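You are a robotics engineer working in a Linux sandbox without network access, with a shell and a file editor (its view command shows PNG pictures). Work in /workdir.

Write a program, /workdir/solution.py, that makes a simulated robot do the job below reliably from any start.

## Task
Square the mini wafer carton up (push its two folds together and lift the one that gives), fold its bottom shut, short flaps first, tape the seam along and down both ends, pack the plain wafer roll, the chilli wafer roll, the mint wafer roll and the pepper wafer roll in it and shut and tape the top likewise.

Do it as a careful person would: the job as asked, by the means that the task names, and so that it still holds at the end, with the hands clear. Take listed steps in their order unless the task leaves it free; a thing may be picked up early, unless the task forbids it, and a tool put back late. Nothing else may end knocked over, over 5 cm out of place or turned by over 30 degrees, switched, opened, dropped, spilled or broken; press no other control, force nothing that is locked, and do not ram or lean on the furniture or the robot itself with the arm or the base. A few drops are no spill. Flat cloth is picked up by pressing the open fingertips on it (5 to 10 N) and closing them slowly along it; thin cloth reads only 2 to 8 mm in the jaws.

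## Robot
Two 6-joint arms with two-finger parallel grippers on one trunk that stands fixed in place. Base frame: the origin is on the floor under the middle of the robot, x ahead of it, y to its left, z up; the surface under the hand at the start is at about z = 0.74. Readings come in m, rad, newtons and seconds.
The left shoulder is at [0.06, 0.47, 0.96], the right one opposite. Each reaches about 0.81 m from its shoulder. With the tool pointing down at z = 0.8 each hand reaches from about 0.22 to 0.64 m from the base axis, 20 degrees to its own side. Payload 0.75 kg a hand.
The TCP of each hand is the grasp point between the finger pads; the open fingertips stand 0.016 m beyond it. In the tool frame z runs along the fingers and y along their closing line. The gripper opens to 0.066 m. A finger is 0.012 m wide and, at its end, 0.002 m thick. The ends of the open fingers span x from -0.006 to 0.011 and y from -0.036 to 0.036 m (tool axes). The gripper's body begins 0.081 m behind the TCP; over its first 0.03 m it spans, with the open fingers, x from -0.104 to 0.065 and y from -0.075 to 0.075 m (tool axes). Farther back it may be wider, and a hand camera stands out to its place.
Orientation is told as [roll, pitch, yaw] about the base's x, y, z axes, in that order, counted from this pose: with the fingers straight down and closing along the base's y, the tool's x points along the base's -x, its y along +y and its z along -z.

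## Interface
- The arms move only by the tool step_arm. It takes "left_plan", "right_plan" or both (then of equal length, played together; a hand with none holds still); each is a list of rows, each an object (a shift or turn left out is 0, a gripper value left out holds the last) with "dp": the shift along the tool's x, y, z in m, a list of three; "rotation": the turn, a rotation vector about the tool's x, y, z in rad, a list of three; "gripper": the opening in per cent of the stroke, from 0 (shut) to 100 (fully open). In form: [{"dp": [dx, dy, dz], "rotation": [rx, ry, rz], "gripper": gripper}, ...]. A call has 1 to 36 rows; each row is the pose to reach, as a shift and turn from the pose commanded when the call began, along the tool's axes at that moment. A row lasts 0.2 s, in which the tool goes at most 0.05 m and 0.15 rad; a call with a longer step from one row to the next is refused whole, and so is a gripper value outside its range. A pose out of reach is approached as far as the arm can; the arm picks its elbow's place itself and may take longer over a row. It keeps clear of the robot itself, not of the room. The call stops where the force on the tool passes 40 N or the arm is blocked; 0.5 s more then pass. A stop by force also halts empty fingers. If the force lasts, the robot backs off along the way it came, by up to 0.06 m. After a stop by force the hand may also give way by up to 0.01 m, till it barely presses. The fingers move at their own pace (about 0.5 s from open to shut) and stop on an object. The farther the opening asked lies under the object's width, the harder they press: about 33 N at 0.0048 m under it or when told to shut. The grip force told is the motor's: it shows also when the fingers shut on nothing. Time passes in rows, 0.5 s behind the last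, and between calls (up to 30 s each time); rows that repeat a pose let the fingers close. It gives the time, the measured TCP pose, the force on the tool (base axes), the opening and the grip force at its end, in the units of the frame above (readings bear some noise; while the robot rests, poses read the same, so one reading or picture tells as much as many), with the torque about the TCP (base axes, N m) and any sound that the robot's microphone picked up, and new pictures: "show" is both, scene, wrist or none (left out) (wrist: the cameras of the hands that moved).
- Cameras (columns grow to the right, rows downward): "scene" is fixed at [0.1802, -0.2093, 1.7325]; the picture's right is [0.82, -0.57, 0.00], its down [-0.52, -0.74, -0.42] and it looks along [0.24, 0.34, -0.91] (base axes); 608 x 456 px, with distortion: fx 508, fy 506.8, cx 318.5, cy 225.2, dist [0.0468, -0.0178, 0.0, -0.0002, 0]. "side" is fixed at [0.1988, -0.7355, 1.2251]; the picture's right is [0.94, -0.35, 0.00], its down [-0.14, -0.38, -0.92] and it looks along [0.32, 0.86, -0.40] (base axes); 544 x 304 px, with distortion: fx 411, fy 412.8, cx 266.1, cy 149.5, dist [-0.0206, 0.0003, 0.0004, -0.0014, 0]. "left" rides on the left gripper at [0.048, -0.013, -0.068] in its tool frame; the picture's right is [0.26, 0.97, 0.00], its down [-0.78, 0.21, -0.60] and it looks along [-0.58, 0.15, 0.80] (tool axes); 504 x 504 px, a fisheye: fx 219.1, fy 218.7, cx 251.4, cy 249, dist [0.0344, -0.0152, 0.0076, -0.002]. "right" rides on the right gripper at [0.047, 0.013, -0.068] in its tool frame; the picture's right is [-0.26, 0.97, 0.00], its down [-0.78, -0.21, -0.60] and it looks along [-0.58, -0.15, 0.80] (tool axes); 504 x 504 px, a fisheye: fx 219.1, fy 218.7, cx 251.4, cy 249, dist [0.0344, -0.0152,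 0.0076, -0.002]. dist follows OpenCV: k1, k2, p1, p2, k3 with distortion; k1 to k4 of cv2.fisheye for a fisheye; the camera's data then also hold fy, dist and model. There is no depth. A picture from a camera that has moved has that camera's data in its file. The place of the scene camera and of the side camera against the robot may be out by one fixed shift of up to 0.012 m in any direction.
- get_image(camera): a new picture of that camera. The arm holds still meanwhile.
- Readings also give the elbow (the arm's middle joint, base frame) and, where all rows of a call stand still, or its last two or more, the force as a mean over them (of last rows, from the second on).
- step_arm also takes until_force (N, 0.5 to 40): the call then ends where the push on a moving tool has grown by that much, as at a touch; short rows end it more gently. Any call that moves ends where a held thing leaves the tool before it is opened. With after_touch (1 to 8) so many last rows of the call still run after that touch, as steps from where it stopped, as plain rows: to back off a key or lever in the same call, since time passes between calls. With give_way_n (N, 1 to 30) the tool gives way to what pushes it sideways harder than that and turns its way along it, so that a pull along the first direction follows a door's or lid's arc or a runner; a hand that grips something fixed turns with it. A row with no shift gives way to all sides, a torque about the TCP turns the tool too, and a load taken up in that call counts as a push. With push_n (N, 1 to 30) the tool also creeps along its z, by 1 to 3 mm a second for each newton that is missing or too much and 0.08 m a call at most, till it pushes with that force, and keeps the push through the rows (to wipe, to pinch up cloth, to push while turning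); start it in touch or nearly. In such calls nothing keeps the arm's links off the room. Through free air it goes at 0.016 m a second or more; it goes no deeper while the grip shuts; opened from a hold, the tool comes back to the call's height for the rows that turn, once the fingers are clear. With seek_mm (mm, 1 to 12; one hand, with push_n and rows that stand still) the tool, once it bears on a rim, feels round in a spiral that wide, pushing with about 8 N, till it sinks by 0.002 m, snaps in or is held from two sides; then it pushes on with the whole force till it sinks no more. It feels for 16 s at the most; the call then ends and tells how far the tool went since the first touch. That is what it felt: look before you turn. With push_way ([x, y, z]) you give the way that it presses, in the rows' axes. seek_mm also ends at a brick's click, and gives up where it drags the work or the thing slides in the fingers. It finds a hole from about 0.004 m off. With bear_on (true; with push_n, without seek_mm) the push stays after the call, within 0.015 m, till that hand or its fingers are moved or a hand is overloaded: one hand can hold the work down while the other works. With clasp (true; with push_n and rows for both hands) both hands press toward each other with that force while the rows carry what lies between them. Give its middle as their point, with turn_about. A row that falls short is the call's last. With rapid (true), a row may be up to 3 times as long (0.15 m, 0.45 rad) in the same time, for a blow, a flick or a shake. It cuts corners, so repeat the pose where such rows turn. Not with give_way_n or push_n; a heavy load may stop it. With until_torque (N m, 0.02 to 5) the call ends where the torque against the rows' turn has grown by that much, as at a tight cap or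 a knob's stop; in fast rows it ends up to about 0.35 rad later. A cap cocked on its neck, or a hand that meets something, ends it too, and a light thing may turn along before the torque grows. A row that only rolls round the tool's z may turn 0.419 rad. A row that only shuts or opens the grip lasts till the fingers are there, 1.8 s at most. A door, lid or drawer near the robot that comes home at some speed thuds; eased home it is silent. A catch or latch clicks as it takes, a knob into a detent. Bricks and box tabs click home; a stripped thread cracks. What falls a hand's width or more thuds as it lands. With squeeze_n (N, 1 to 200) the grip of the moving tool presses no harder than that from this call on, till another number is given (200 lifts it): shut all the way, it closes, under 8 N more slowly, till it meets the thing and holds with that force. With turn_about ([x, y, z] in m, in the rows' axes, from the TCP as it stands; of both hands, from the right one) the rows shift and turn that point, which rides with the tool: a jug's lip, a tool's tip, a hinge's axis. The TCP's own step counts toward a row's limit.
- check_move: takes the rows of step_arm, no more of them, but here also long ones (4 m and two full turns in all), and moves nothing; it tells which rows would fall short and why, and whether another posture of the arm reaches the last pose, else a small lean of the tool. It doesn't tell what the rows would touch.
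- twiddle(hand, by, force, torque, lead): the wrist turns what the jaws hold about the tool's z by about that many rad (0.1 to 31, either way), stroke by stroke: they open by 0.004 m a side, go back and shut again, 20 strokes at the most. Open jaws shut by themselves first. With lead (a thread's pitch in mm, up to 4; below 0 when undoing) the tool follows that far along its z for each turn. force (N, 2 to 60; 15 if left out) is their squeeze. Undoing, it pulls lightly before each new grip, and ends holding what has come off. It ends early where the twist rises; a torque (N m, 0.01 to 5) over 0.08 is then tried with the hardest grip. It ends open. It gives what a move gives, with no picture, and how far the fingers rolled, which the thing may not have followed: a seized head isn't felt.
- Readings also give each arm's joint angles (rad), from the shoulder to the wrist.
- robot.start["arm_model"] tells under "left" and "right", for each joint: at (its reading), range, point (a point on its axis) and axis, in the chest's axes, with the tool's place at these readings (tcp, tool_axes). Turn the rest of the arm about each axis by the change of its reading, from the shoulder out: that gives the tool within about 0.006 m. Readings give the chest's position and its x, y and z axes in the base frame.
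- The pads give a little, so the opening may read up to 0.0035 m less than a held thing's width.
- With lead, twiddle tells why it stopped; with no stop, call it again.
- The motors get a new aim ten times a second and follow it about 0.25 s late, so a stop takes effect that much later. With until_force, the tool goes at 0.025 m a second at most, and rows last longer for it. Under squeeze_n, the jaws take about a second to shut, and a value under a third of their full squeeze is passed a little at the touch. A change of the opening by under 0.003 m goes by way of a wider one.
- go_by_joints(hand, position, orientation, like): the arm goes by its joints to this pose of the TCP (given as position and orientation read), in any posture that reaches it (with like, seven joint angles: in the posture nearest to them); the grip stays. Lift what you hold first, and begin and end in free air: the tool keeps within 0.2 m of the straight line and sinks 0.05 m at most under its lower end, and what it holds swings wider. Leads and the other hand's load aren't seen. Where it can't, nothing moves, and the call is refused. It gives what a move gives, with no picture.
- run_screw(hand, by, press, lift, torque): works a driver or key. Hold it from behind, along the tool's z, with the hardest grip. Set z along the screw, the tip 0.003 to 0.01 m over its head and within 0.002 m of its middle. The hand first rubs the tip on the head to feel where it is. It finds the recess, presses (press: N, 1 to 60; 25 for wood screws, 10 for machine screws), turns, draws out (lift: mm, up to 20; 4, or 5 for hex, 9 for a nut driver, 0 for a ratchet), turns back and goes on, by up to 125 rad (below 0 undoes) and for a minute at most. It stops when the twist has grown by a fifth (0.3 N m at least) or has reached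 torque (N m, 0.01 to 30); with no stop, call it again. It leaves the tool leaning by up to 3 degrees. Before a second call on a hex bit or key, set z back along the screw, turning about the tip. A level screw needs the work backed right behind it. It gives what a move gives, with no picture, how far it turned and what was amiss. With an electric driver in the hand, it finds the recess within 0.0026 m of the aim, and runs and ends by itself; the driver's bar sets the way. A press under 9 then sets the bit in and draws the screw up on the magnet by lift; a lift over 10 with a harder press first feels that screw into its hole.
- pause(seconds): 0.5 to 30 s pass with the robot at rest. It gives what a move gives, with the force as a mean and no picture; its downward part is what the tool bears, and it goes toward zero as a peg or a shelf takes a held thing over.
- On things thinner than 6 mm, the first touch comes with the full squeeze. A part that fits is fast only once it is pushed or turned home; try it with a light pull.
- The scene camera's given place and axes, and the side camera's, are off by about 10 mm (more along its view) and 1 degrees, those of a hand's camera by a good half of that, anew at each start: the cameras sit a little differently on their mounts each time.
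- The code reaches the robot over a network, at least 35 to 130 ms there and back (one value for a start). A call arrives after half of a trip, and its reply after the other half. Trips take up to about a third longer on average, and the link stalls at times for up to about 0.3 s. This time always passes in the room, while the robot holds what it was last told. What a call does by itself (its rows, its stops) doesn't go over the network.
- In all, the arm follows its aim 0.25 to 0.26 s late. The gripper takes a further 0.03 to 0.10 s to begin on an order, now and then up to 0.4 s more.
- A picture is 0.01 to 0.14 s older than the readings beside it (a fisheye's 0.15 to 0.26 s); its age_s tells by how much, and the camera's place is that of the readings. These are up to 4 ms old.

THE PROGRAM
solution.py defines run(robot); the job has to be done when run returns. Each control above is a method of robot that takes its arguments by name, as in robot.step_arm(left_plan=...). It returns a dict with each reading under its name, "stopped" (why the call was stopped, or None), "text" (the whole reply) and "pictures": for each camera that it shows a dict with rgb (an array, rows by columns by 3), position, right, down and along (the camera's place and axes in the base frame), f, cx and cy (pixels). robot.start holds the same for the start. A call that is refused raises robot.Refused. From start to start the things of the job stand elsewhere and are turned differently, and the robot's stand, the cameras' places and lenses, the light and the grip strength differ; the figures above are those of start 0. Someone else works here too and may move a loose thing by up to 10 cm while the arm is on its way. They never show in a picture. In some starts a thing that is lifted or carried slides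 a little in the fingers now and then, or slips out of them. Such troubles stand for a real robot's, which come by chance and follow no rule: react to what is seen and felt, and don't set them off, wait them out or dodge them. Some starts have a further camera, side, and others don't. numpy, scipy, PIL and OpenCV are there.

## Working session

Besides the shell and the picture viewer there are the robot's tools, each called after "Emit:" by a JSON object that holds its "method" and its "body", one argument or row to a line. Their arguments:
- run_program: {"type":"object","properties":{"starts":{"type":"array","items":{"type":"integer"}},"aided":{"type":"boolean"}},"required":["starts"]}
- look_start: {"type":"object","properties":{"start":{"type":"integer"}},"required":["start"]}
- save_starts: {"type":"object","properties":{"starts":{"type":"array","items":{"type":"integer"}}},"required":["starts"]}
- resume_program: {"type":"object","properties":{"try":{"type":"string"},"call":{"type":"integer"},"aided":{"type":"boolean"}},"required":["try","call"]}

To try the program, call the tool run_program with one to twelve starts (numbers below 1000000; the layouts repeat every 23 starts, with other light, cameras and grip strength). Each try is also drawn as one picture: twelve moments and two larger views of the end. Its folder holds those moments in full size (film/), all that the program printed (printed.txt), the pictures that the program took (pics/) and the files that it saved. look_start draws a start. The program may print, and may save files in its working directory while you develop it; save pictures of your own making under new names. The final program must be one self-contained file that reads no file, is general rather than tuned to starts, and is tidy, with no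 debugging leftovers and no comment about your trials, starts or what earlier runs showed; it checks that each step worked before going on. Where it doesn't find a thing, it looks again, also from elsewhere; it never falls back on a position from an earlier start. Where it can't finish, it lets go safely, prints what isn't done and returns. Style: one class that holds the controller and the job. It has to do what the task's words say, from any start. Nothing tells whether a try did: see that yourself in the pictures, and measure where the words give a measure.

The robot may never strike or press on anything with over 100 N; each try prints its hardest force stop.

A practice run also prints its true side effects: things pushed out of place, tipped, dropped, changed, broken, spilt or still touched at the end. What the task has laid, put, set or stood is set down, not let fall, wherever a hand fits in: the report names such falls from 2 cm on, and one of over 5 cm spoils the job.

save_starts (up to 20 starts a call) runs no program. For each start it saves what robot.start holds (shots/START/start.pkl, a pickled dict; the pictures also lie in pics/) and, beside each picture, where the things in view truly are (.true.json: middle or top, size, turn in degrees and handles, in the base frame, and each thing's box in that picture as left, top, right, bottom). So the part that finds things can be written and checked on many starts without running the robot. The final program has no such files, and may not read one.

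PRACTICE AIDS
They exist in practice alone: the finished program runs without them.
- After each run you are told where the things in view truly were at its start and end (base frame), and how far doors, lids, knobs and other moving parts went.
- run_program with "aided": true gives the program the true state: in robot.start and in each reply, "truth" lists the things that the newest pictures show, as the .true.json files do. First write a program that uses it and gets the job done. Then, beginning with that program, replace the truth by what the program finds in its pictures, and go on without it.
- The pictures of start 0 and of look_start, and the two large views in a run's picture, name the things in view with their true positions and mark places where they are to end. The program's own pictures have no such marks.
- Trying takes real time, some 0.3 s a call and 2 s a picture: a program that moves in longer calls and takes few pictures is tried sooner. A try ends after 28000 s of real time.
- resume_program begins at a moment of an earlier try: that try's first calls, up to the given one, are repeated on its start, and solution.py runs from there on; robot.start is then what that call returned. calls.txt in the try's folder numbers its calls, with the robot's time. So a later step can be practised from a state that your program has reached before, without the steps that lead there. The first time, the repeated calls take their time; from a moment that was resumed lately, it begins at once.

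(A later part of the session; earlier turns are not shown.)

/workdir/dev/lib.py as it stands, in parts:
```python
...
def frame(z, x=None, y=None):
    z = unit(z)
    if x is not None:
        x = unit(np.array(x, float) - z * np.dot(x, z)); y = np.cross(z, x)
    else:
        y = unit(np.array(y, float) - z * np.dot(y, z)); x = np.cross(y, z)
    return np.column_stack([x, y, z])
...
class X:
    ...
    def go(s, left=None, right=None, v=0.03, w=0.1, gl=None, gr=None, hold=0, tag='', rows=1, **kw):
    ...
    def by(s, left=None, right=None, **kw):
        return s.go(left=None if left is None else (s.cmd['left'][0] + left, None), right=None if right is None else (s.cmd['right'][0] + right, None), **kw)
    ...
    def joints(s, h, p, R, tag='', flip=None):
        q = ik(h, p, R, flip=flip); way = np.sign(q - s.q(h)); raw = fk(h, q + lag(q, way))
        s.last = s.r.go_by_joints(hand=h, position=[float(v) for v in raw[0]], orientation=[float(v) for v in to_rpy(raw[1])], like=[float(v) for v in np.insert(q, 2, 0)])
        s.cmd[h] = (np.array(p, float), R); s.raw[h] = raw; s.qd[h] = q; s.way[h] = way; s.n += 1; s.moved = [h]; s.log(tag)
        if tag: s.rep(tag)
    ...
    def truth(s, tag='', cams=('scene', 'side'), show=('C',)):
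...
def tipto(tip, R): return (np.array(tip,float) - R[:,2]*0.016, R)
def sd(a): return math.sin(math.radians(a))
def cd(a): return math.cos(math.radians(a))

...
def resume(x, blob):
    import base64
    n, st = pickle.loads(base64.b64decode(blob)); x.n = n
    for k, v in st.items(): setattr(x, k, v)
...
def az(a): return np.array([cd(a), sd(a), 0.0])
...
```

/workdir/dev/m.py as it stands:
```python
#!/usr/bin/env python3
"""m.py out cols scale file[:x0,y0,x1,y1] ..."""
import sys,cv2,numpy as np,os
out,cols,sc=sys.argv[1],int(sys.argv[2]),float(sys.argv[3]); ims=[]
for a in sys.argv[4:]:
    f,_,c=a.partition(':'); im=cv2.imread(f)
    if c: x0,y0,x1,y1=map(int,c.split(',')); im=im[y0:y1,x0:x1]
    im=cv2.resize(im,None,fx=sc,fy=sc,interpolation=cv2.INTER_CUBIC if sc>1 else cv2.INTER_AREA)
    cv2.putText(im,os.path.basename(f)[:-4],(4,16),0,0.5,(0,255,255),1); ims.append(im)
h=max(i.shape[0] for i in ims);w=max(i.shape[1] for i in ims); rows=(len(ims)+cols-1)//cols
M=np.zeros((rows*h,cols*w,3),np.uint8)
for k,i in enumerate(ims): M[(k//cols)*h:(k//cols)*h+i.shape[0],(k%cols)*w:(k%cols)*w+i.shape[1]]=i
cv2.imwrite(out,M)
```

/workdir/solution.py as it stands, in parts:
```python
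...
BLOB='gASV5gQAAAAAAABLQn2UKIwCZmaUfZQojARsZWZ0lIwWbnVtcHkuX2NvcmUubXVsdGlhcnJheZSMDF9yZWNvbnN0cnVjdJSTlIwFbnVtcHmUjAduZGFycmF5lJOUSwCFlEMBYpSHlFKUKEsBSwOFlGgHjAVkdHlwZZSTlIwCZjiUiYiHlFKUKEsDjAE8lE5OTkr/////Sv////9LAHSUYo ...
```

View /workdir/runs/033_start15/film.png

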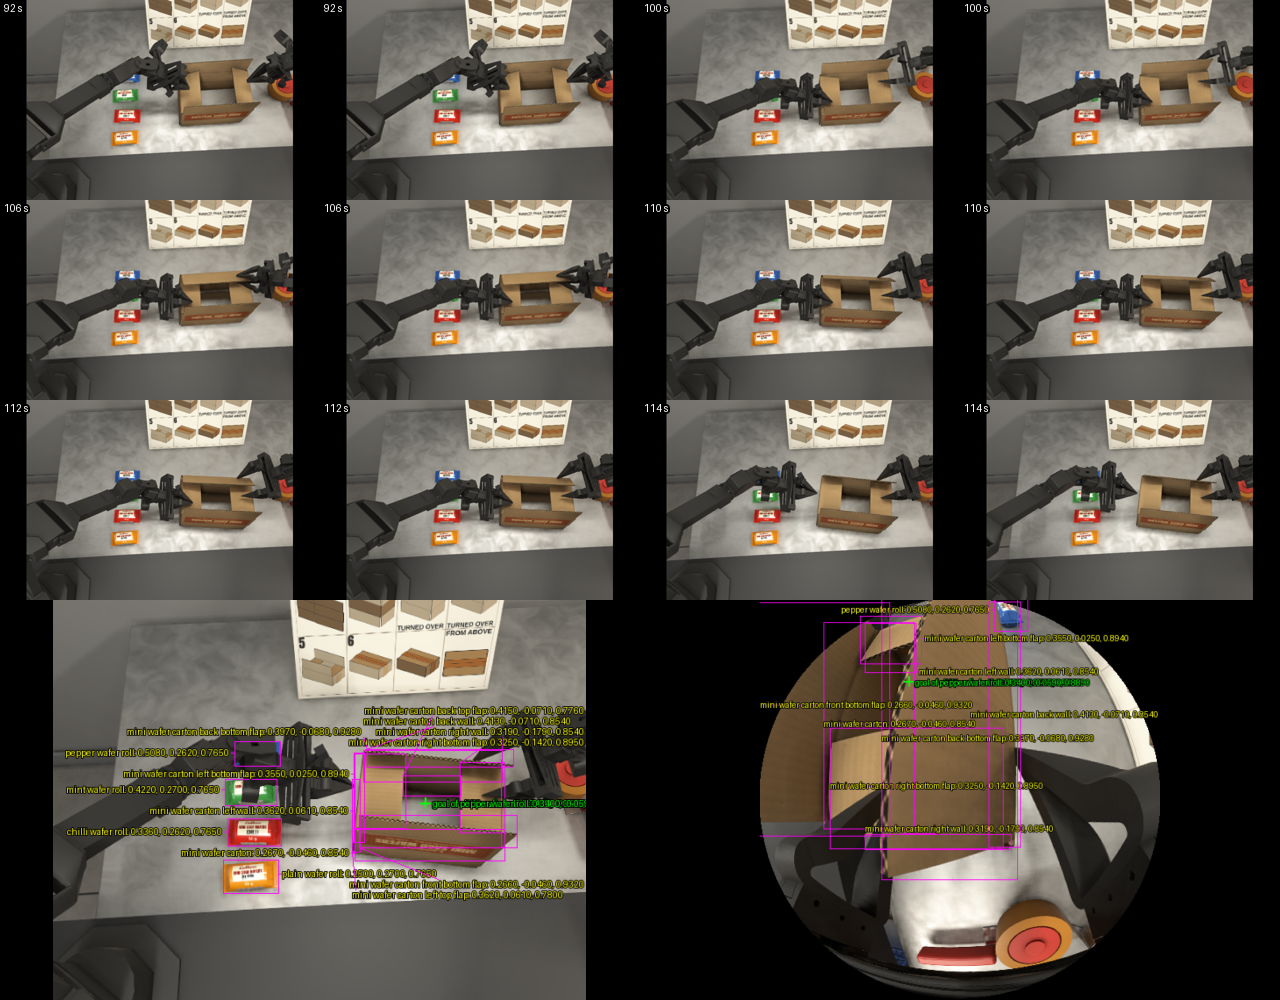

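```bash
cd /workdir; for r in 019 020 022 024 026 032; do echo "== $r"; sed -n '/^def run/,/^BLOB/p' runs/${r}_start15/solution.py | grep -v '^BLOB'; cat runs/${r}_start15/printed.txt | cut -c1-230; done
```

```text
== 019
def run(robot):
    x = X(robot)
    xc=0.365; gl,gr=0.003,0.017
    L=lambda y,z=0.74: poke(xc,y,-24,gl,z); Rr=lambda y,z=0.74: poke(xc,y,25,gr,z)
    x.joints('left',*L(0.175,0.85)); x.joints('right',*Rr(-0.255,0.85))
    x.go(left=L(0.172,0.76), right=Rr(-0.252,0.76), gl=gl/0.066*100, gr=gr/0.066*100, hold=1)
    x.go(left=L(0.172,0.737), right=Rr(-0.252,0.737), v=0.006, hold=2, tag='down')
    x.go(left=L(0.150,0.739), right=Rr(-0.230,0.739), v=0.005, hold=2, tag='in')
    x.truth(cams=('side',)); x.pic('right','left')
    for F in (10,18,25):
        x.go(left=(None,None),right=(None,None),fl=[0,-F,0],fr=[0,F,0],rows=4,hold=3,tag=f'F{F}'); x.truth(cams=('side',))
    for k in range(2):
        x.by(right=[0,0.002,0.012], v=0.004, hold=2, tag='lift'); T=x.truth(cams=('side',))
#4 down |l 364,181,758 e=-1,-0,5 eR=-0,0,-1 F=-8,10,15 g=3.7/1 |r 365,-266,760 e=0,2,4 eR=0,-0,0 F=-6,-1,11 g=16.8/0
#5 in |l 368,165,758 e=3,5,3 eR=-0,-0,0 F=-7,16,16 g=2.8/0 |r 368,-250,759 e=3,-3,1 eR=-0,-0,-1 F=-5,-7,6 g=16.4/0
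#6  walls r/b/l ?/178/2 bottom f/b/l/r 0/0/0/? top f/b/l/r 0/0/0/? | C [0.365, 0.033, 0.742] yaw -90.0 tilt 0
#9 F10 |l 369,163,758 e=4,4,3 eR=-0,-0,0 F=-5,23,10 g=0.4/0 |r 370,-248,759 e=5,-2,1 eR=-0,-1,-1 F=-4,-17,5 g=14.1/0
#10  walls r/b/l 2/178/2 bottom f/b/l/r 0/?/0/-0 top f/b/l/r 0/?/0/-0 | C [0.365, 0.033, 0.742] yaw -90.0 tilt 0
#11 F18 |l 369,162,758 e=4,3,3 eR=0,0,1 F=-5,29,8 g=0.0/0 |r 370,-248,759 e=5,-2,1 eR=-0,-1,-0 F=-3,-27,6 g=12.3/0
#12  walls r/b/l 2/178/2 bottom f/b/l/r 0/?/0/-0 top f/b/l/r 0/?/0/-0 | C [0.366, 0.033, 0.742] yaw -90.0 tilt 0
#13 F25 STOP=stopped in row 6 (left hand): the force on the tool passed its limit at 40 N (the readings |l 370,162,758 e=5,3,3 eR=0,-0,0 F=-4,38,9 g=0.0/0 |r 373,-251,760 e=8,-4,2 eR=-0,-1,-1 F=-4,-34,5 g=16.4/0
#14  walls r/b/l 2.3/177.7/2.3 bottom f/b/l/r 0/?/0/-0 top f/b/l/r 0/?/0/-0 | C [0.367, 0.032, 0.742] yaw -89.0 tilt 0
#15 lift |r 374,-249,775 e=2,0,4 eR=0,-0,-0 F=-1,-6,-3 g=16.2/0
#16  walls r/b/l 2.3/177.7/2.3 bottom f/b/l/r 0/?/0/-0 top f/b/l/r 0/?/0/-0 | C [0.368, 0.033, 0.747] yaw -89.0 tilt 2
#17 lift |r 378,-247,788 e=5,-0,5 eR=0,-1,0 F=1,-6,-3 g=16.0/0
#18  walls r/b/l 2.3/177.7/2.3 bottom f/b/l/r 0/?/0/-0 top f/b/l/r 0/?/0/-0 | C [0.369, 0.034, 0.751] yaw -89.0 tilt 4
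== 020
def run(robot):
    x = X(robot); resume(x,BLOB)
    for k in range(3):
        x.by(right=[0,0.001,0.010], v=0.004, hold=2, tag='lift'); T=x.truth(cams=('side',))

#13 lift |r 369,-248,767 e=4,-2,-1 eR=-0,-0,-0 F=0,-27,-2 g=12.0/0
#14  walls r/b/l ?/174.9/5.1 bottom f/b/l/r 0/0/0/? top f/b/l/r 0/0/0/? | C [0.365, 0.032, 0.742] yaw -90.0 tilt 0
#15 lift |r 370,-247,778 e=5,-3,0 eR=0,-0,-0 F=-1,-26,-0 g=12.2/0
#16  walls r/b/l ?/170.6/9.5 bottom f/b/l/r 0/0/0/? top f/b/l/r 0/0/0/? | C [0.366, 0.032, 0.742] yaw -90.0 tilt 0
#17 lift |r 371,-245,791 e=6,-1,3 eR=0,-0,-1 F=-1,-24,1 g=13.0/0
#18  walls r/b/l ?/165.1/14.9 bottom f/b/l/r 0/0/0/-0 top f/b/l/r 0/0/0/? | C [0.366, 0.031, 0.742] yaw -90.0 tilt 0
== 022
def run(robot):
    x = X(robot); resume(x,BLOB)
    xc=0.365
    def P(th,yo): return np.array([xc,yo-0.24-0.145*cd(th),0.7436+0.145*sd(th)])
    def Rr(th,yo,t=25): p=P(th,yo); return tipto(p-tool(t)[:,1]*0.009,tool(t))
    def dirn(th): return unit([0,0.24+0.145*cd(th),-0.145*sd(th)])
    yo=0.151
    x.go(left=poke(xc,yo,-24,0.0,0.741),right=[Rr(t,yo) for t in (20,30,40,50)],v=0.015,fl=[0,-10,-1],fr=dirn(50)*10,gl=0,tag='50')
    yo=0.06; xc=0.465
    x.go(left=[poke(xc-0.04,0.08,-24,0.0,0.741),poke(xc,yo,-42,0.0,0.741)],right=[Rr(50,0.08),Rr(50,yo)],v=0.015,w=0.07,tag='shift')
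    x.go(right=[Rr(t,yo) for t in (60,70,80,86)],v=0.015,fl=[0,-10,-1],fr=dirn(88)*11,tag='88')
    x.go(right=(None,None),fr=[0,8,-22],rows=3,tag='press')
    x.go(left=[poke(xc,yo+0.03,-42,0,0.76),poke(xc,yo+0.13,-42,0,0.85)],fl=[0,0,0],ramp=1,tag='away')
    x.go(right=[Rr(t,yo) for t in (95,105,115,125,132)],v=0.015,fr=[0,2,-12],hold=1,tag='135')
    x.go(right=[Rr(t,yo) for t in (125,115,105,95,80)],v=0.02,fr=[0,0,0],ramp=1,tag='85')
    x.by(right=[0,-0.06,0.06],tag='off'); T=x.truth(cams=('side','scene'))
    B=np.array(T['C back wall']['centre']); yaw=T['C']['yaw']+90; f=np.array([cd(yaw),sd(yaw),0]); l=np.cross(Z,f)
    RP=frame(f*cd(8)-Z*sd(8),x=-l); G=B-f*0.072
    x.go(right=(G-f*0.09+Z*0.1-l*0.1,None),gr=70)
    x.swing(right=(G-f*0.08+Z*0.012,RP),tag='pre'); x.pic('right')
    x.go(right=(G,RP),v=0.02,tag='in'); x.go(gr=0,hold=2,tag='pinch'); x.truth(cams=('side',))
    x.by(right=[0,0,0.07],tag='up')
    W=np.array([0.38,-0.03,0.74])
    RS=frame(-Z,x=-EY)
    x.go(right=(W+[0.074,0,0.072+0.081+0.03+0.06],Ry(math.radians(-12))@RS),tag='turn'); x.truth(cams=('side',))

#19 50 |l 365,154,759 e=0,-6,2 eR=-0,-0,-0 F=1,8,-2 g=0.1/17 |r 366,-192,874 e=1,5,9 eR=1,-1,-0 F=0,-6,3 g=16.8/0
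#20 shift STOP=stopped in row 12 (left hand): the force on the tool passed its limit at 40 N (the reading |l 428,81,760 e=-37,9,6 eR=15,-0,-1 F=2,-0,0 g=0.1/0 |r 463,-267,874 e=-2,21,8 eR=1,-0,0 F=-1,-2,0 g=16.8/0
#21 88 |r 470,-216,898 e=5,-11,-1 eR=-1,-1,-1 F=-2,-20,0 g=13.9/0
#22 press |r 466,-216,893 e=1,-11,-6 eR=-2,1,0 F=-4,-18,16 g=15.4/0
#23 away |l 467,200,871 e=2,-2,8 eR=-1,-1,-0 F=5,-2,-3 g=0.1/0
#24 135 |r 461,-98,857 e=-4,-0,-5 eR=-1,0,0 F=-3,-6,7 g=17.3/0
#25 85 |r 466,-216,904 e=1,4,7 eR=1,-1,0 F=4,1,-2 g=17.3/0
#26 off |r 463,-276,964 e=-2,4,7 eR=0,-1,0 F=1,0,-2 g=17.3/0
#28  walls r/b/l 74.6/105.4/74.6 bottom f/b/l/r ?/0/0/-0 top f/b/l/r ?/0/0/-0 | C [0.45, -0.047, 0.742] yaw -86.0 tilt 0
#30 pre |r 303,-93,901 e=1,3,4 eR=0,-0,-0 F=1,0,2 g=46.6/0
#32 in |r 383,-85,892 e=2,5,7 eR=1,-1,-0 F=-2,-3,2 g=46.6/0
#33 pinch |r 383,-84,892 e=2,6,7 eR=1,-1,0 F=-1,-3,2 g=2.6/22
#34  walls r/b/l 74.5/105.5/74.5 bottom f/b/l/r 0.2/-2/0/-0 top f/b/l/r 1.8/0/0/-0 | C [0.444, -0.048, 0.746] yaw -86.0 tilt 3
#35 up |r 383,-87,958 e=1,3,3 eR=0,-0,-0 F=-1,-0,-4 g=2.4/22
#36 turn |r 453,-28,990 e=-1,2,7 eR=1,-2,0 F=-4,-4,-2 g=2.4/22
#37  walls r/b/l 75/105/75 bottom f/b/l/r 0.2/-0.7/0/-0 top f/b/l/r ?/0/0/-0 | C [0.326, 0.002, 0.894] yaw -87.0 tilt 77
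== 024
def run(robot):
    x = X(robot); resume(x,BLOB)
    RS=frame(-Z,x=-EY)
    x.joints('right',[0.44,-0.07,0.96],RS); x.joints('left',[0.38,0.2,1.0],tool(-50))
    x.go(right=([0.44,-0.07,0.922],RS),v=0.015,hold=1,tag='set'); x.go(gr=60,hold=1); x.by(right=[0,0,0.08]); T=x.truth()
    C,yaw=boxpose(T); print(C,yaw)
    def tip(s,al,r=0.05,off=0.006): 
        d=np.array([0,-s*sd(al),cd(al)]); n=np.array([0,s*cd(al),sd(al)])
        return tipto(np.array([C[0],C[1]+s*0.12,0.889])+d*r+n*off,tool(-s*50))
    x.swing(right=([0.38,-0.22,1.02],tool(50)),gr=0)
    x.go(left=tip(1,-25),right=tip(-1,-25),gl=0,tag='pre')
    for a0,a1 in ((0,45),(45,90),(90,115)):
        A=np.linspace(a0,a1,4)
        x.go(left=[tip(1,a) for a in A],right=[tip(-1,a) for a in A],v=0.015,hold=2,tag=f'{a1}'); x.truth(cams=('side',))
    x.pic('scene')
    x.by(left=[0,0.05,0.12],right=[0,-0.05,0.12],tag='off'); x.truth()

#40 set |r 440,-71,919 e=-0,-1,-3 eR=-0,0,0 F=6,6,4 g=2.6/22
#44  walls r/b/l 74.8/105.2/74.8 bottom f/b/l/r 0.2/-1.3/0/-0 top f/b/l/r ?/0/0/-0 | C [0.294, -0.041, 0.854] yaw -88.0 tilt 90
[ 0.367 -0.057  0.854] -88.0
#46 pre |l 368,103,943 e=1,1,1 eR=0,-0,-0 F=-2,3,-1 g=0.1/0 |r 367,-217,941 e=-0,-1,-1 eR=-0,-0,0 F=1,-1,2 g=0.1/17
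#47 45 |l 371,48,940 e=4,4,1 eR=0,-0,0 F=-3,8,3 g=0.1/0 |r 369,-162,939 e=2,-4,0 eR=-1,-0,-0 F=-3,-7,2 g=0.1/17
#48  walls r/b/l 84.7/95.3/84.7 bottom f/b/l/r -1/-1.5/39.6/43.3 top f/b/l/r 1/?/0/-0 | C [0.296, -0.059, 0.854] yaw -89.0 tilt 90
#49 90 |l 370,25,911 e=3,-1,6 eR=-0,-0,0 F=-1,5,6 g=0.1/0 |r 368,-141,908 e=1,-2,3 eR=0,-1,-0 F=1,-1,4 g=0.1/18
#50  walls r/b/l 87.3/92.7/87.3 bottom f/b/l/r -1.5/-1.5/87.6/81.7 top f/b/l/r ?/0.4/0/-0 | C [0.295, -0.066, 0.854] yaw -89.0 tilt 90
#51 115 |l 369,25,895 e=2,-2,11 eR=-1,-0,0 F=-0,1,10 g=0.1/0 |r 368,-140,887 e=1,1,4 eR=0,0,-0 F=1,0,4 g=0.1/17
#52  walls r/b/l 87.3/92.7/87.3 bottom f/b/l/r -1.5/-1.5/107/101.2 top f/b/l/r ?/0.3/0/-0 | C [0.294, -0.066, 0.854] yaw -89.0 tilt 90
#54 off |l 366,78,1002 e=-1,0,-2 eR=0,0,0 F=-0,0,-3 g=0.1/0 |r 368,-191,1002 e=1,0,-2 eR=-0,0,-0 F=0,-0,-2 g=0.1/18
#56  walls r/b/l 87/93/87 bottom f/b/l/r -1.4/-1.4/56.4/52.2 top f/b/l/r 1.5/?/0/-0 | C [0.291, -0.055, 0.854] yaw -89.0 tilt 90
== 026
def run(robot):
    x = X(robot); resume(x,BLOB)
    robot.pause(seconds=20); x.n+=1
    x.truth(cams=('side',))
    x.by(left=[0,0.02,0.09],right=[0,-0.02,0.09],tag='off'); T=x.truth()
    C,yaw=boxpose(T); print(C,yaw)
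    def tip(s,al,r=0.04,off=0.006,t=10): 
        d=np.array([0,-s*sd(al),cd(al)]); n=np.array([0,s*cd(al),sd(al)])
        return tipto(np.array([C[0]+0.014,C[1]+s*0.12,0.889])+d*r+n*off,Ry(math.radians(-12))@tool(-s*t))
    x.go(left=tip(1,30,0.06,t=20),right=tip(-1,30,0.06,t=20),tag='pre')
    for a0,a1 in ((60,110),(110,135),(135,155)):
        A=np.linspace(a0,a1,4)
        x.go(left=[tip(1,a) for a in A],right=[tip(-1,a) for a in A],v=0.015,hold=2,tag=f'{a1}'); x.truth(cams=('side',))
    x.pic('scene')
    x.by(left=[0,0,0.09],right=[0,0,0.09],tag='off'); x.truth()

#54  walls r/b/l 87.4/92.6/87.4 bottom f/b/l/r -1.4/-1.4/107/105.1 top f/b/l/r ?/0.3/0/-0 | C [0.294, -0.066, 0.854] yaw -89.0 tilt 90
#55 off |l 366,49,972 e=-1,1,-1 eR=0,0,0 F=0,0,-2 g=0.1/0 |r 367,-161,972 e=-0,0,-2 eR=-0,-0,-0 F=0,-0,-2 g=0.0/17
#57  walls r/b/l 87.3/92.7/87.3 bottom f/b/l/r -1.4/-1.4/63.6/62.5 top f/b/l/r 1.5/?/0/-0 | C [0.292, -0.061, 0.854] yaw -89.0 tilt 90
[ 0.366 -0.063  0.854] -89.0
#58 pre |l 376,38,958 e=-0,1,-1 eR=-0,0,0 F=-3,4,-2 g=0.1/0 |r 376,-164,959 e=-1,-0,0 eR=0,0,-0 F=-4,-2,-1 g=0.0/17
#59 110 |l 378,20,900 e=1,0,4 eR=-0,-0,0 F=1,-0,5 g=0.2/0 |r 378,-147,900 e=1,-1,4 eR=0,-0,-0 F=0,-0,5 g=0.0/18
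#60  walls r/b/l 87.4/92.6/87.4 bottom f/b/l/r -1.4/-1.4/105.2/105.2 top f/b/l/r ?/0.3/0/-0 | C [0.292, -0.061, 0.854] yaw -89.0 tilt 90
#61 135 |l 378,25,887 e=1,-3,6 eR=-0,-0,0 F=2,-5,4 g=0.1/0 |r 376,-151,884 e=-0,2,4 eR=0,-0,-0 F=1,3,5 g=0.0/17
#62  walls r/b/l 87.4/92.6/87.4 bottom f/b/l/r -1.4/-1.4/126/129.4 top f/b/l/r ?/0.3/0/-0 | C [0.292, -0.061, 0.854] yaw -89.0 tilt 90
#63 155 |l 376,33,877 e=-1,-4,6 eR=-1,-0,-0 F=3,-7,2 g=0.1/0 |r 376,-158,876 e=-1,6,5 eR=1,-1,0 F=2,7,4 g=0.0/17
#64  walls r/b/l 87.1/92.9/87.1 bottom f/b/l/r -1.4/-1.4/144.9/144.1 top f/b/l/r ?/0.3/0/-0 | C [0.292, -0.061, 0.854] yaw -89.0 tilt 90
#66 off |l 376,39,960 e=-1,1,-0 eR=-0,0,-0 F=-0,-0,-2 g=0.1/0 |r 375,-164,960 e=-2,-0,-1 eR=0,0,0 F=1,0,-1 g=0.0/17
#68  walls r/b/l 87.3/92.7/87.3 bottom f/b/l/r -1.4/-1.4/78.6/78.6 top f/b/l/r ?/0.3/0/-0 | C [0.29, -0.062, 0.854] yaw -89.0 tilt 90
== 032
def run(robot):
    x = X(robot); resume(x,BLOB)
    C,a=np.array([0.366,-0.063,0.889]),91
    def f(h,k):
        if h=='left': return rimpose(C+[0.01,0.008,0.005],a,1,54,0,0,0,k[3],0.115,k[5])+(0,)
        return rimpose(C,a,-1,54,*k)+(k[2]/0.066*100,)
    k0=[8,12,0.066,-0.04,0.053,0.07]; k1=[8,12,0.066,-0.005,0.053,0.03]; k2=[8,12,0.066,0,0.053,0]; k3=[25,25,0.062,0,0.053,0]; k4=[37,34,0.045,0,0.053,0]; k5=[39,35,0.03,0,0.053,0]
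    x.by(left=[0,0.05,0.03],right=[0,-0.05,0.03])
    for h in HANDS: x.joints(h,*f(h,k0)[:2])
    gpath(x,f,[k0,k1,k2],n=4)
    gpath(x,f,[k2,k2],fl=[0,0,-10],fr=[0,0,-10],tag='short'); x.truth(cams=('side',))
    gpath(x,f,[k2,k3,k4,k5],n=4,hands=['right'],tag='k5'); x.truth()
    robot.pause(seconds=5); x.n+=1
    gpath(x,f,[k5,k4,k3,k2],n=3,hands=['right'],tag='back'); x.truth(cams=('side',))
    gpath(x,f,[k2,k1,k0],n=3,fr=[0,0,0],ramp=2,hands=['right'],tag='off'); x.truth(cams=('side',))
    e=az(a); w=az(a-90); R=frame(e*sd(30)-Z*cd(30),x=-w)
    def on(sg,b,R,s,r=0.052,off=0.006): return tipto(C+e*s+sg*w*(0.074-r*sd(b)+off*cd(b))+Z*(0.004+r*cd(b)+off*sd(b)),R)
    x.joints('right',*on(1,20,R,-0.03,0.09,0.03)); x.go(right=on(1,20,R,-0.03),gr=0,hold=1)
    x.go(right=[on(1,b,R,-0.03) for b in (35,50)],v=0.01,hold=1,tag='A50'); x.truth(cams=('side',))
    x.go(right=[on(1,b,R,-0.03) for b in (70,95)],v=0.01,fr=[0,0,-12],hold=1,tag='A90'); x.truth()
    gpath(x,f,[k2,k1,k0],n=3,fl=[0,0,0],ramp=2,hands=['left'],tag='off'); x.truth(cams=('side',))

#62 short |l 344,42,897 e=-1,-2,4 eR=-1,0,0 F=1,-0,20 g=0.2/1 |r 430,-156,904 e=1,-0,3 eR=1,1,-1 F=3,-1,19 g=63.7/0
#63  walls r/b/l 87.3/92.7/87.4 bottom f/b/l/r -1.4/-1.4/107.2/98.2 top f/b/l/r 1.2/?/0/-0 | C [0.292, -0.061, 0.854] yaw -89.0 tilt 90
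#64 k5 |r 396,-155,908 e=1,-1,1 eR=0,0,-1 F=4,4,14 g=28.4/2
#66  walls r/b/l 87.3/92.7/87.3 bottom f/b/l/r -1.4/55.1/107.5/91.7 top f/b/l/r 2.3/?/0/-0 | C [0.291, -0.061, 0.854] yaw -89.0 tilt 90
#68 back |r 433,-157,904 e=4,-1,3 eR=0,1,-2 F=3,0,15 g=63.5/0
#69  walls r/b/l 87.4/92.6/87.4 bottom f/b/l/r -1.4/28.8/107.6/98.5 top f/b/l/r 3.6/?/0/-0 | C [0.289, -0.062, 0.854] yaw -89.0 tilt 90
#70 off |r 429,-196,969 e=-1,0,-2 eR=-0,0,0 F=-0,0,-2 g=65.7/0
#71  walls r/b/l 87.5/92.5/87.5 bottom f/b/l/r -1.4/28.5/107.7/88 top f/b/l/r 2.9/-1.4/0/? | C [0.289, -0.061, 0.854] yaw -89.0 tilt 90
#74 A50 |r 410,-103,949 e=6,-2,4 eR=0,-1,-1 F=7,2,2 g=0.0/17
#75  walls r/b/l 92.7/87.3/92.7 bottom f/b/l/r -1.4/29.8/107.7/79.5 top f/b/l/r 3.2/-1.3/0/? | C [0.277, -0.061, 0.854] yaw -95.0 tilt 90
#76 A90 |r 396,-108,907 e=8,-8,-2 eR=0,0,-2 F=9,-1,20 g=0.0/17
#78  walls r/b/l 92.6/87.4/92.6 bottom f/b/l/r -1.4/28.2/107.8/79 top f/b/l/r 5/-1.4/0/? | C [0.249, -0.044, 0.854] yaw -109.0 tilt 90
#79 off |l 345,84,962 e=1,1,-1 eR=0,0,-0 F=2,-3,-2 g=0.1/0
#80  walls r/b/l 92.3/87.7/92.3 bottom f/b/l/r -1.4/26.1/87.9/78.8 top f/b/l/r ?/-6.6/0/-0 | C [0.243, -0.04, 0.854] yaw -109.0 tilt 90
```

```bash
cd /workdir; for r in 013 014 015 016 017 018; do echo "== $r"; sed -n '/^def run/,/^BLOB/p' runs/${r}_start15/solution.py | grep -v '^BLOB' | cut -c1-260; cat runs/${r}_start15/printed.txt | cut -c1-200 | head -24; done
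```

```text
== 013
def run(robot):
    x = X(robot)
    H=np.array([0.295,-0.409,0.769]); a=np.array([cd(10),sd(10),0]); G=H+0.04*a; RG=rpyd(0,0,10)
    x.joints('right',G+Z*0.12,RG); x.joints('left',[0.40,0.10,0.92],frame([0,-sd(35),-cd(35)],x=[0,0.5,-1]))
    guntruth(x)
    x.go(right=(G-Z*0.005,RG),v=0.02,hold=2,tag='down'); x.pic('right')
    x.go(gr=0,hold=3,tag='grip'); guntruth(x); x.mark('grip')
    x.by(right=[0,0,0.05],v=0.01,hold=3,tag='lift'); print(x.last['right_moment']); guntruth(x,('right','side'))
    x.by(right=[0.03,0.05,0.1],v=0.02,hold=3,tag='lift2'); print(x.last['right_moment']); guntruth(x,('right','side'))
    x.swing(right=gunpose([0.44,-0.15,0.85],-EX,0),hold=3,tag='hang'); print(x.last['right_moment']); guntruth(x,('right','side','left','scene'))
    x.mark('hang')
   right {'name': 'red tape gun', 'centre': [0.384, -0.376, 0.769], 'yaw': 10.0, 'tilt': 0, 'foot_top_z': [0.74, 0.798], 'handles': [[0.295, -0.409, 0.769]]}
#4 down |r 335,-402,765 e=0,-0,1 eR=0,-0,-0 F=1,1,2 g=65.9/0
#6 grip |r 334,-402,765 e=-0,-0,1 eR=0,-0,-0 F=2,1,5 g=21.9/22
   right {'name': 'red tape gun', 'centre': [0.384, -0.376, 0.769], 'yaw': 10.0, 'tilt': 0, 'foot_top_z': [0.74, 0.798], 'handles': [[0.295, -0.41, 0.769]]}
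MARK grip 7
#8 lift |r 334,-403,814 e=-0,-1,-0 eR=-0,0,0 F=-0,-0,-6 g=21.9/22
[-0.17, 0.05, -0.02]
   right {'name': 'red tape gun', 'centre': [0.385, -0.375, 0.804], 'yaw': 12.0, 'tilt': 14, 'foot_top_z': [0.738, 0.869], 'handles': [[0.3, -0.411, 0.826]]}
   side {'name': 'red tape gun', 'centre': [0.385, -0.375, 0.804], 'yaw': 12.0, 'tilt': 14, 'foot_top_z': [0.738, 0.869], 'handles': [[0.3, -0.411, 0.826]]}
#11 lift2 |r 362,-353,909 e=-2,-1,-5 eR=-1,1,-0 F=1,0,-7 g=21.6/22
[-0.14, 0.19, 0.03]
   right {'name': 'red tape gun', 'centre': [0.407, -0.327, 0.874], 'yaw': 12.0, 'tilt': 40, 'foot_top_z': [0.752, 0.995], 'handles': [[0.34, -0.358, 0.934]]}
   side {'name': 'red tape gun', 'centre': [0.407, -0.327, 0.874], 'yaw': 12.0, 'tilt': 40, 'foot_top_z': [0.752, 0.995], 'handles': [[0.34, -0.358, 0.934]]}
#14 hang |r 469,-150,1032 e=-1,-0,-9 eR=-1,1,1 F=-4,-0,-3 g=21.7/22
[-0.28, 0.05, -0.07]
   right {'name': 'red tape gun', 'centre': [0.491, -0.125, 0.986], 'yaw': 88.0, 'tilt': 121, 'foot_top_z': [0.837, 1.134], 'handles': [[0.473, -0.174, 1.065]]}
   side {'name': 'red tape gun', 'centre': [0.491, -0.125, 0.986], 'yaw': 88.0, 'tilt': 121, 'foot_top_z': [0.837, 1.134], 'handles': [[0.473, -0.174, 1.065]]}
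   left {'name': 'red tape gun', 'centre': [0.491, -0.125, 0.986], 'yaw': 88.0, 'tilt': 121, 'foot_top_z': [0.837, 1.134], 'handles': [[0.473, -0.174, 1.065]]}
   scene {'name': 'red tape gun', 'centre': [0.492, -0.125, 0.986], 'yaw': 88.0, 'tilt': 121, 'foot_top_z': [0.837, 1.134], 'handles': [[0.473, -0.174, 1.065]]}
MARK hang 18
== 014
def run(robot):
    x = X(robot); resume(x,BLOB)
    g=lambda px,z,psi=0: gunpose([px,-0.08,z],-EX,psi,gam=31)
    RL=frame([0,-sd(25),-cd(25)],x=[0,1,0])
    x.swing(left=tipto([0.36,0.11,0.79],RL),right=g(0.44,0.80),hold=1,tag='pre'); guntruth(x,('right','left'))
    x.go(left=tipto([0.36,0.11,0.744],RL),v=0.01,hold=2,tag='hold')
    for z in (0.772,0.764,0.758,0.752):
        x.go(right=g(0.44,z),v=0.005,hold=2,tag=f'z{z}')
    guntruth(x,('left',)); x.mark('touch')
    for px in (0.42,0.38,0.34):
        x.go(right=g(px,0.752),v=0.006,hold=2,tag=f'x{px}'); print(x.last['right_moment']); guntruth(x,('left',))
    guntruth(x,('right','scene')); x.mark('laid')
#19 pre |l 361,119,805 e=1,2,0 eR=-0,-0,-1 F=2,-0,3 g=66.2/0 |r 469,-81,984 e=-1,-1,-7 eR=-1,1,0 F=-5,-2,-4 g=21.7/22
   right red tape gun [0.489, -0.085, 0.928] -72.0 90 [0.774, 1.082] [[0.471, -0.085, 1.021]]
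#22 hold |l 361,114,771 e=1,-3,12 eR=-1,-0,-0 F=-6,8,20 g=66.2/0
#23 z0.772 |r 469,-80,961 e=-1,-1,-2 eR=-0,0,-0 F=1,-0,1 g=21.7/22
#24 z0.764 |r 470,-79,960 e=0,1,5 eR=0,0,-1 F=1,-0,6 g=21.7/22
#25 z0.758 |r 471,-78,960 e=1,2,11 eR=1,0,-1 F=1,-0,9 g=21.8/22
#26 z0.752 |r 472,-77,959 e=2,3,16 eR=2,0,-1 F=2,0,12 g=21.9/21
   left red tape gun [0.491, -0.082, 0.905] -99.0 89 [0.751, 1.059] [[0.474, -0.08, 0.999]]
MARK touch 27
#28 x0.42 |r 453,-80,960 e=3,0,17 eR=1,-1,-1 F=5,2,7 g=21.9/22
[0.14, 0.18, 0.11]
   left red tape gun [0.474, -0.085, 0.906] -60.0 89 [0.751, 1.06] [[0.455, -0.083, 0.999]]
#30 x0.38 |r 414,-79,960 e=4,1,17 eR=1,-1,-1 F=5,2,8 g=21.9/22
[0.04, 0.28, 0.12]
   left red tape gun [0.434, -0.083, 0.906] -55.0 89 [0.752, 1.061] [[0.416, -0.082, 1.0]]
#32 x0.34 |r 374,-79,960 e=4,1,17 eR=2,-1,-1 F=5,2,8 g=21.9/22
[0.09, 0.24, 0.09]
   left red tape gun [0.394, -0.083, 0.906] -41.0 89 [0.752, 1.061] [[0.376, -0.082, 1.0]]
   right red tape gun [0.394, -0.083, 0.906] -41.0 89 [0.752, 1.061] [[0.376, -0.082, 1.0]]
MARK laid 35
== 015
def run(robot):
    x = X(robot)
    x.joints('right',[0.58,-0.40,0.85],rpyd(0,0,0))
    x.go(right=([0.58,-0.40,0.775],None),hold=2,tag='a'); x.pic('right')
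    x.go(right=([0.585,-0.385,0.79],None),hold=2,tag='a'); x.pic('right')
    x.go(right=([0.585,-0.385,0.86],None))
    R=frame([0,-sd(0),-cd(0)],x=[-0.2,1,0])
    x.go(right=([0.55,-0.31,0.86],R))
    x.go(right=([0.55,-0.335,0.765],R),hold=2,tag='b'); x.pic('right')
    x.go(right=([0.55,-0.335,0.86],R))
    R=frame([0,0,-1],x=[0.2,-1,0])
    x.go(right=([0.53,-0.40,0.88],rpyd(0,0,0)))
    x.go(right=([0.53,-0.46,0.86],R))
    x.go(right=([0.53,-0.455,0.765],R),hold=2,tag='c'); x.pic('right')
#2 a |r 579,-400,773 e=-1,-0,-2 eR=0,0,0 F=1,-0,1 g=65.9/0
#4 a |r 586,-383,789 e=2,2,-1 eR=-0,-0,-0 F=-4,-1,-0 g=65.9/0
#8 b |r 548,-335,764 e=-2,0,-1 eR=0,-0,0 F=1,0,1 g=65.9/0
#13 c |r 529,-455,766 e=-1,-0,1 eR=0,-0,-0 F=1,-0,1 g=65.9/0
== 016
def run(robot):
    x = X(robot); resume(x,BLOB)
    def g(px,z,psi=0): return gunpose([px,-0.08,z],-EX,psi,ag=0.033,gam=31)
    x.go(right=[g(0.34,0.79),g(0.45,0.79,-20)],v=0.02)
    px=0.45
    for psi in (-22,-32,-40,-47):
        x.go(right=g(px,0.748,psi),v=0.006,w=0.03,hold=2,tag=f'psi{psi}')
        px-=0.02
        x.go(right=g(px,0.748,psi),v=0.006,hold=2,tag=f'x{px:.2f}'); guntruth(x,('left',))
    x.mark('laid')
    x.go(right=g(px-0.03,0.748,-20),v=0.006,w=0.03,hold=2,tag='back'); guntruth(x,('left',))
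#37 psi-22 |r 554,-80,924 e=2,1,4 eR=0,1,-1 F=-6,-3,3 g=22.9/22
#38 x0.43 |r 531,-81,917 e=-1,-1,-4 eR=-0,1,-0 F=8,3,-2 g=23.5/22
   left red tape gun [0.52, -0.089, 0.863] -175.0 88 [0.697, 1.028] [[0.551, -0.085, 0.952]]
#40 psi-32 |r 559,-80,896 e=-1,-1,-4 eR=-1,1,-0 F=-8,-3,0 g=23.1/22
#41 x0.41 |r 540,-81,895 e=-1,-1,-5 eR=-1,1,-0 F=9,3,-2 g=23.4/22
   left red tape gun [0.519, -0.088, 0.843] -177.0 90 [0.684, 1.002] [[0.564, -0.086, 0.927]]
Traceback (most recent call last):
  File "solution.py", line 203, in run
    x.go(right=g(px,0.748,psi),v=0.006,w=0.03,hold=2,tag=f'psi{psi}')
    ~~~~^^^^^^^^^^^^^^^^^^^^^^^^^^^^^^^^^^^^^^^^^^^^^^^^^^^^^^^^^^^^^
  File "solution.py", line 137, in go
    return s.path(P, tag=tag, **kw)
           ~~~~~~^^^^^^^^^^^^^^^^^^
  File "solution.py", line 91, in path
    raise RuntimeError(f'reach {tag} {h} row {k}/{n} p={e[0]} q={q} from {q0}')
RuntimeError: reach psi-40 right row 3/7 p=[ 0.5563 -0.08    0.8843] q=[0.3724 1.2445 0.4411 1.1592 1.5107 2.218 ] from [0.3762 1.1733 0.5656 1.1551 1.474  2.1473]
== 017
def run(robot):
    x = X(robot); resume(x,BLOB)
    def g(px,z,psi=0): return gunpose([px,-0.08,z],-EX,psi,ag=0.033,gam=31)
    x.go(right=g(0.39,0.748,-34),v=0.006,w=0.03,hold=2,tag='a'); guntruth(x,('left',))
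    x.go(right=g(0.37,0.748,-42),v=0.006,w=0.03,hold=2,tag='b'); guntruth(x,('left',))
    x.go(right=g(0.35,0.748,-42),v=0.006,w=0.03,hold=2,tag='c'); guntruth(x,('left',))
    x.go(right=g(0.32,0.755,-10),v=0.006,w=0.03,hold=2,tag='d'); guntruth(x,('left',))
    x.go(right=g(0.30,0.80,0),v=0.006,w=0.03,hold=2,tag='e'); guntruth(x,('left','scene'))

#43 a |r 525,-81,890 e=-1,-1,-5 eR=-1,1,-0 F=7,3,-3 g=23.5/22
   left red tape gun [0.503, -0.087, 0.84] -178.0 90 [0.682, 0.997] [[0.55, -0.085, 0.922]] psi -41.0
#45 b |r 528,-80,885 e=3,1,10 eR=1,-0,-1 F=-5,-2,7 g=23.0/22
   left red tape gun [0.501, -0.087, 0.837] -178.0 90 [0.684, 0.99] [[0.554, -0.084, 0.915]] psi -45.4
#47 c |r 508,-81,887 e=3,-1,12 eR=1,-1,-1 F=7,2,4 g=22.2/22
   left red tape gun [0.484, -0.087, 0.838] -178.0 90 [0.682, 0.994] [[0.534, -0.085, 0.919]] psi -42.9
#49 d |r 384,-81,942 e=0,-1,-3 eR=-1,1,-0 F=4,2,-2 g=23.0/22
   left red tape gun [0.388, -0.086, 0.887] -174.0 89 [0.722, 1.053] [[0.397, -0.084, 0.982]] psi -16.6
#51 e |r 329,-82,988 e=-1,-2,-10 eR=-1,1,0 F=4,2,-5 g=21.8/22
   left red tape gun [0.348, -0.084, 0.934] -136.0 90 [0.78, 1.088] [[0.332, -0.084, 1.028]] psi -1.5
== 018
def run(robot):
    x = X(robot); resume(x,BLOB)
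    u=-np.array([cd(9),sd(9),0]); C=np.array([0.329,0.119,0])
    def g(s,z,psi=0): return gunpose(C+u*s+Z*z,u,psi,ag=0.033,gam=31)
    x.by(left=[0,0,0.06]); x.go(left=([0.33,0.31,0.83],None))
    x.go(right=[g(-0.01,0.80)],v=0.03)
    x.go(right=g(-0.01,0.745),v=0.006,hold=2,tag='a')
    x.go(right=g(0.03,0.745),v=0.006,hold=2,tag='b'); guntruth(x,('left',))
    x.go(right=g(0.03,0.75,35),v=0.01,w=0.05,hold=2,tag='c')
    x.go(right=g(0.06,0.75,35),v=0.006,hold=2,tag='d'); guntruth(x,('left',))
    x.go(right=g(0.06,0.745,0),v=0.01,w=0.05,hold=2,tag='e')
    x.go(right=g(0.0,0.745,0),v=0.006,hold=2,tag='f'); guntruth(x,('left',))
    x.go(right=g(0.0,0.80,0),v=0.006,w=0.03,hold=2,tag='e'); guntruth(x,('left','scene'))

#57 a |r 369,127,957 e=0,2,14 eR=1,1,-1 F=2,2,9 g=21.8/21
#58 b |r 330,121,957 e=1,2,14 eR=1,-0,-1 F=4,5,5 g=21.8/22
   left red tape gun [0.35, 0.117, 0.904] -66.0 88 [0.749, 1.059] [[0.332, 0.117, 0.997]] psi -0.2
#60 c |r 211,101,932 e=-0,1,2 eR=0,-1,0 F=2,5,-0 g=21.7/22
#61 d |r 182,96,931 e=0,1,2 eR=-0,-1,0 F=2,5,-0 g=21.7/22
   left red tape gun [0.238, 0.099, 0.904] 3.0 87 [0.744, 1.064] [[0.166, 0.094, 0.967]] psi 37.6
#63 e |r 300,116,956 e=1,2,12 eR=1,0,-1 F=-2,-2,6 g=21.7/22
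#64 f |r 355,125,947 e=-4,2,4 eR=0,2,-1 F=-4,-4,3 g=23.5/22
   left red tape gun [0.367, 0.118, 0.895] -139.0 85 [0.732, 1.058] [[0.362, 0.126, 0.99]] psi -8.2
#66 e |r 358,123,980 e=-1,-0,-18 eR=-1,1,-0 F=0,0,-6 g=21.8/22
   left red tape gun [0.377, 0.121, 0.927] -116.0 88 [0.772, 1.083] [[0.361, 0.12, 1.021]] psi -1.5
```

```bash
cd /workdir; cat > dev/e1.py <<'EOF'
def run(robot):
    x = X(robot); resume(x,BLOB)
    C,a=np.array([0.363,-0.063,0.889]),91
    OFF={'left':np.array([0.01,0.008,0.004]),'right':np.array([-0.004,0,0])}
    e=az(a); w=az(a-90)
    def on(h,b,r=0.052,off=0.004,th=50,s=0.0):
        sd_=1 if h=='left' else -1; sg=-sd_
        R=frame(-sd_*e*sd(th)-Z*cd(th),x=Z)
        return tipto(C+OFF[h]+sd_*e*s+sg*w*(0.076-r*sd(b)+off*cd(b))+Z*(0.004+r*cd(b)+off*sd(b)),R)
    x.by(left=[0,0.04,0.08],fl=[0,0,0],ramp=1); x.by(right=[0,-0.02,0.03],gr=0)
    x.joints('left',*on('left',-10,0.1,0.03)); x.joints('right',*on('right',0,0.1,0.03)); x.truth(cams=('side',))
    x.go(left=on('left',-10,0.052,0.02),right=on('right',10,0.052,0.02),hold=1,tag='pre')
    for bl,br in (((0,5),(25,35)),((15,30),(45,55)),((45,60),(65,75))):
        x.go(left=[on('left',b) for b in bl],right=[on('right',b) for b in br],v=0.008,hold=1,tag='sq'); x.truth(cams=('side',))
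    x.go(left=[on('left',b) for b in (75,90)],right=[on('right',b) for b in (85,90)],v=0.008,fl=[0,0,-8],fr=[0,0,-8],hold=1,tag='flat'); x.truth()
    robot.pause(seconds=10); x.n+=1
    x.by(left=[0,0.0,0.09],right=[0,-0.0,0.09],fl=[0,0,0],fr=[0,0,0],ramp=1,tag='off'); x.truth()
EOF
python3 dev/mk.py dev/e1.py 32 71
```

```text
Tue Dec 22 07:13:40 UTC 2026
/workdir/runs/032_start15 71 70 off None
dry run ok
```

Emit:
{"method": "resume_program", "body": {
  "try": "runs/032_start15",
  "call": 71,
  "aided": true
}}

```text
start 15: the program ran to its end; ended at 144 s after 19 calls; force stops 0; side effects: none; picture: runs/034_start15/film.png
truly, at the start (base frame, m): mini wafer carton middle [0.365, 0.032, 0.742], turned -90.0 degrees; plain wafer roll middle [0.25, 0.27, 0.765], turned -88.0 degrees; mini wafer carton inside top [0.33, 0.032, 0.816], turned -90.0 degrees; chilli wafer roll middle [0.336, 0.262, 0.765], turned -93.0 degrees; mint wafer roll middle [0.422, 0.27, 0.765], turned -89.0 degrees; pepper wafer roll middle [0.508, 0.262, 0.765], turned -92.0 degrees; mini wafer carton front bottom flap middle [0.287, 0.032, 0.742], turned to 0.0 degrees (shut 90.0, open 0.0); mini wafer carton back bottom flap middle [0.287, -0.112, 0.751], turned to 0.0 degrees (shut 90.0, open 0.0); mini wafer carton left bottom flap middle [0.291, 0.08, 0.748], turned to 0.0 degrees (shut 90.0, open 0.0); mini wafer carton back wall middle [0.365, -0.112, 0.751], turned to 178.0 degrees (shut 90.0, open 0.0); mini wafer carton left wall middle [0.365, 0.08, 0.748], turned to 2.0 degrees (shut 90.0, open 0.0); mini wafer carton front top flap middle [0.443, 0.032, 0.742], turned to 0.0 degrees (shut 90.0, open 0.0); mini wafer carton back top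 flap middle [0.443, -0.112, 0.751], turned to 0.0 degrees (shut 90.0, open 0.0); mini wafer carton left top flap middle [0.439, 0.08, 0.748], turned to 0.0 degrees (shut 90.0, open 0.0)
truly, at the end (base frame, m): mini wafer carton middle [0.359, -0.049, 0.854], turned -116.0 degrees; plain wafer roll middle [0.25, 0.27, 0.765], turned -88.0 degrees; mini wafer carton inside top [0.425, -0.082, 0.888], turned -116.0 degrees; chilli wafer roll middle [0.336, 0.262, 0.765], turned -93.0 degrees; mint wafer roll middle [0.422, 0.27, 0.765], turned -89.0 degrees; pepper wafer roll middle [0.508, 0.262, 0.765], turned -92.0 degrees; mini wafer carton front bottom flap middle [0.359, -0.049, 0.931], turned to 0.8 degrees (shut 90.0, open 0.0); mini wafer carton back bottom flap middle [0.464, -0.108, 0.919], turned to 48.2 degrees (shut 90.0, open 0.0); mini wafer carton right bottom flap middle [0.387, -0.161, 0.891], turned to 88.6 degrees (shut 90.0, open 0.0); mini wafer carton left bottom flap middle [0.46, -0.007, 0.894], turned to 84.6 degrees (shut 90.0, open 0.0); mini wafer carton back wall middle [0.489, -0.12, 0.854], turned to 92.5 degrees (shut 90.0, open 0.0); mini wafer carton right wall middle [0.37, -0.194, 0.854], turned to 87.5 degrees (shut 90.0, open 0.0); mini wafer carton left wall middle [0.478, 0.025, 0.854], turned to 87.5 degrees (shut 90.0, open 0.0); mini wafer carton front top flap middle [0.354, -0.046, 0.776], turned to -7.9 degrees (shut 90.0, open 0.0); mini wafer carton right top flap middle [0.37, -0.194, 0.78], turned to -0.0 degrees (shut 90.0, open 0.0); mini wafer carton back top flap middle [0.488, -0.12, 0.776], turned to 1.5 degrees (shut 90.0, open 0.0)
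truly, parts that move: mini wafer carton front bottom flap turns from 90 (shut) to 0 (open) degrees: 0 at the start, -1.4 to 13.1 on the way, 0.8 at the end; mini wafer carton back bottom flap turns from 90 (shut) to 0 (open) degrees: 0 at the start, 0 to 84.9 on the way, 48.2 at the end; mini wafer carton left bottom flap turns from 90 (shut) to 0 (open) degrees: 0 at the start, 0 to 107.7 on the way, 84.6 at the end; mini wafer carton back wall turns from 90 (shut) to 0 (open) degrees: 178 at the start, 91.6 to 178 on the way, 92.5 at the end; mini wafer carton left wall turns from 90 (shut) to 0 (open) degrees: 2 at the start, 2 to 88.3 on the way, 87.5 at the end; mini wafer carton front top flap turns from 90 (shut) to 0 (open) degrees: 0 at the start, -19.1 to 3.6 on the way, -7.9 at the end; mini wafer carton back top flap turns from 90 (shut) to 0 (open) degrees: 0 at the start, -1.4 to 13.4 on the way, 1.5 at the end; mini wafer carton left top flap turns from 90 (shut) to 0 (open) degrees: 0 at the start, 0 to 0 on the way, 0 at the end
#76  walls r/b/l 87.4/92.6/87.4 bottom f/b/l/r -1.4/27.5/79/88.1 top f/b/l/r 1.7/-0.6/0/? | C [0.29, -0.061, 0.854] yaw -89.0 tilt 90
#77 pre |l 267,-44,955 e=-1,0,0 eR=-0,0,-0 F=1,0,3 g=0.1/0 |r 446,-74,955 e=1,-1,-3 eR=-0,-0,0 F=4,3,-0 g=0.0/17
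#78 sq |l 290,-45,958 e=-8,-1,-1 eR=1,1,-1 F=-8,8,0 g=0.1/0 |r 420,-82,954 e=12,-8,6 eR=0,-2,-1 F=10,-1,4 g=0.0/17
#79  walls r/b/l 87.5/92.5/87.5 bottom f/b/l/r 2.7/28.4/79.4/88 top f/b/l/r 0.9/-0.1/?/-0 | C [0.299, -0.05, 0.854] yaw -102.0 tilt 90
#80 sq |l 300,-48,959 e=-20,-5,4 eR=-0,1,-2 F=-17,14,5 g=0.1/0 |r 420,-89,955 e=25,-15,19 eR=1,-3,-3 F=20,-6,8 g=0.0/17
#81  walls r/b/l 88/92/87.9 bottom f/b/l/r 6.5/29/80.2/87.5 top f/b/l/r 0.7/-0.5/?/-0 | C [0.303, -0.052, 0.854] yaw -105.0 tilt 90
#82 sq |l 314,-54,958 e=-25,-10,21 eR=-2,1,-2 F=-23,19,16 g=0.1/0 |r 425,-94,954 e=39,-19,33 eR=3,-4,-5 F=21,-9,22 g=0.0/18
#83  walls r/b/l 88.3/91.6/88.3 bottom f/b/l/r 11.2/31.8/81.7/87 top f/b/l/r -3.9/4.3/?/-0 | C [0.311, -0.054, 0.854] yaw -107.0 tilt 90
#84 flat |l 327,-55,932 e=-22,-12,20 eR=-2,-2,-3 F=-15,0,24 g=0.1/0 |r 393,-82,906 e=10,-8,-1 eR=-0,0,-2 F=8,-1,10 g=0.0/17
#86  walls r/b/l 87.6/92.4/87.6 bottom f/b/l/r 13/84.6/89.1/89.5 top f/b/l/r -16.4/12.9/?/-0 | C [0.327, -0.055, 0.851] yaw -107.0 tilt 90
#88 off |l 349,-42,998 e=0,1,-3 eR=0,0,0 F=0,1,-3 g=0.1/0 |r 383,-75,997 e=0,-0,-1 eR=-0,-0,0 F=0,0,-2 g=0.0/18
#90  walls r/b/l 87.5/92.5/87.5 bottom f/b/l/r 0.8/48.2/84.6/88.6 top f/b/l/r -7.9/1.5/?/-0 | C [0.359, -0.049, 0.854] yaw -116.0 tilt 90
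```

```bash
cd /workdir; ls runs/034_start15/pics; cd runs/034_start15; python3 ../../dev/m.py /workdir/tmp/a.png 3 1.6 $(for f in pics/*side.png; do echo $f:130,0,400,200; done)
```

```text
099_side.json
099_side.png
105_side.json
105_side.png
109_side.json
109_side.png
111_side.json
111_side.png
113_side.json
113_side.png
116_scene.json
116_scene.png
117_side.json
117_side.png
121_scene.json
121_scene.png
122_side.json
122_side.png
```

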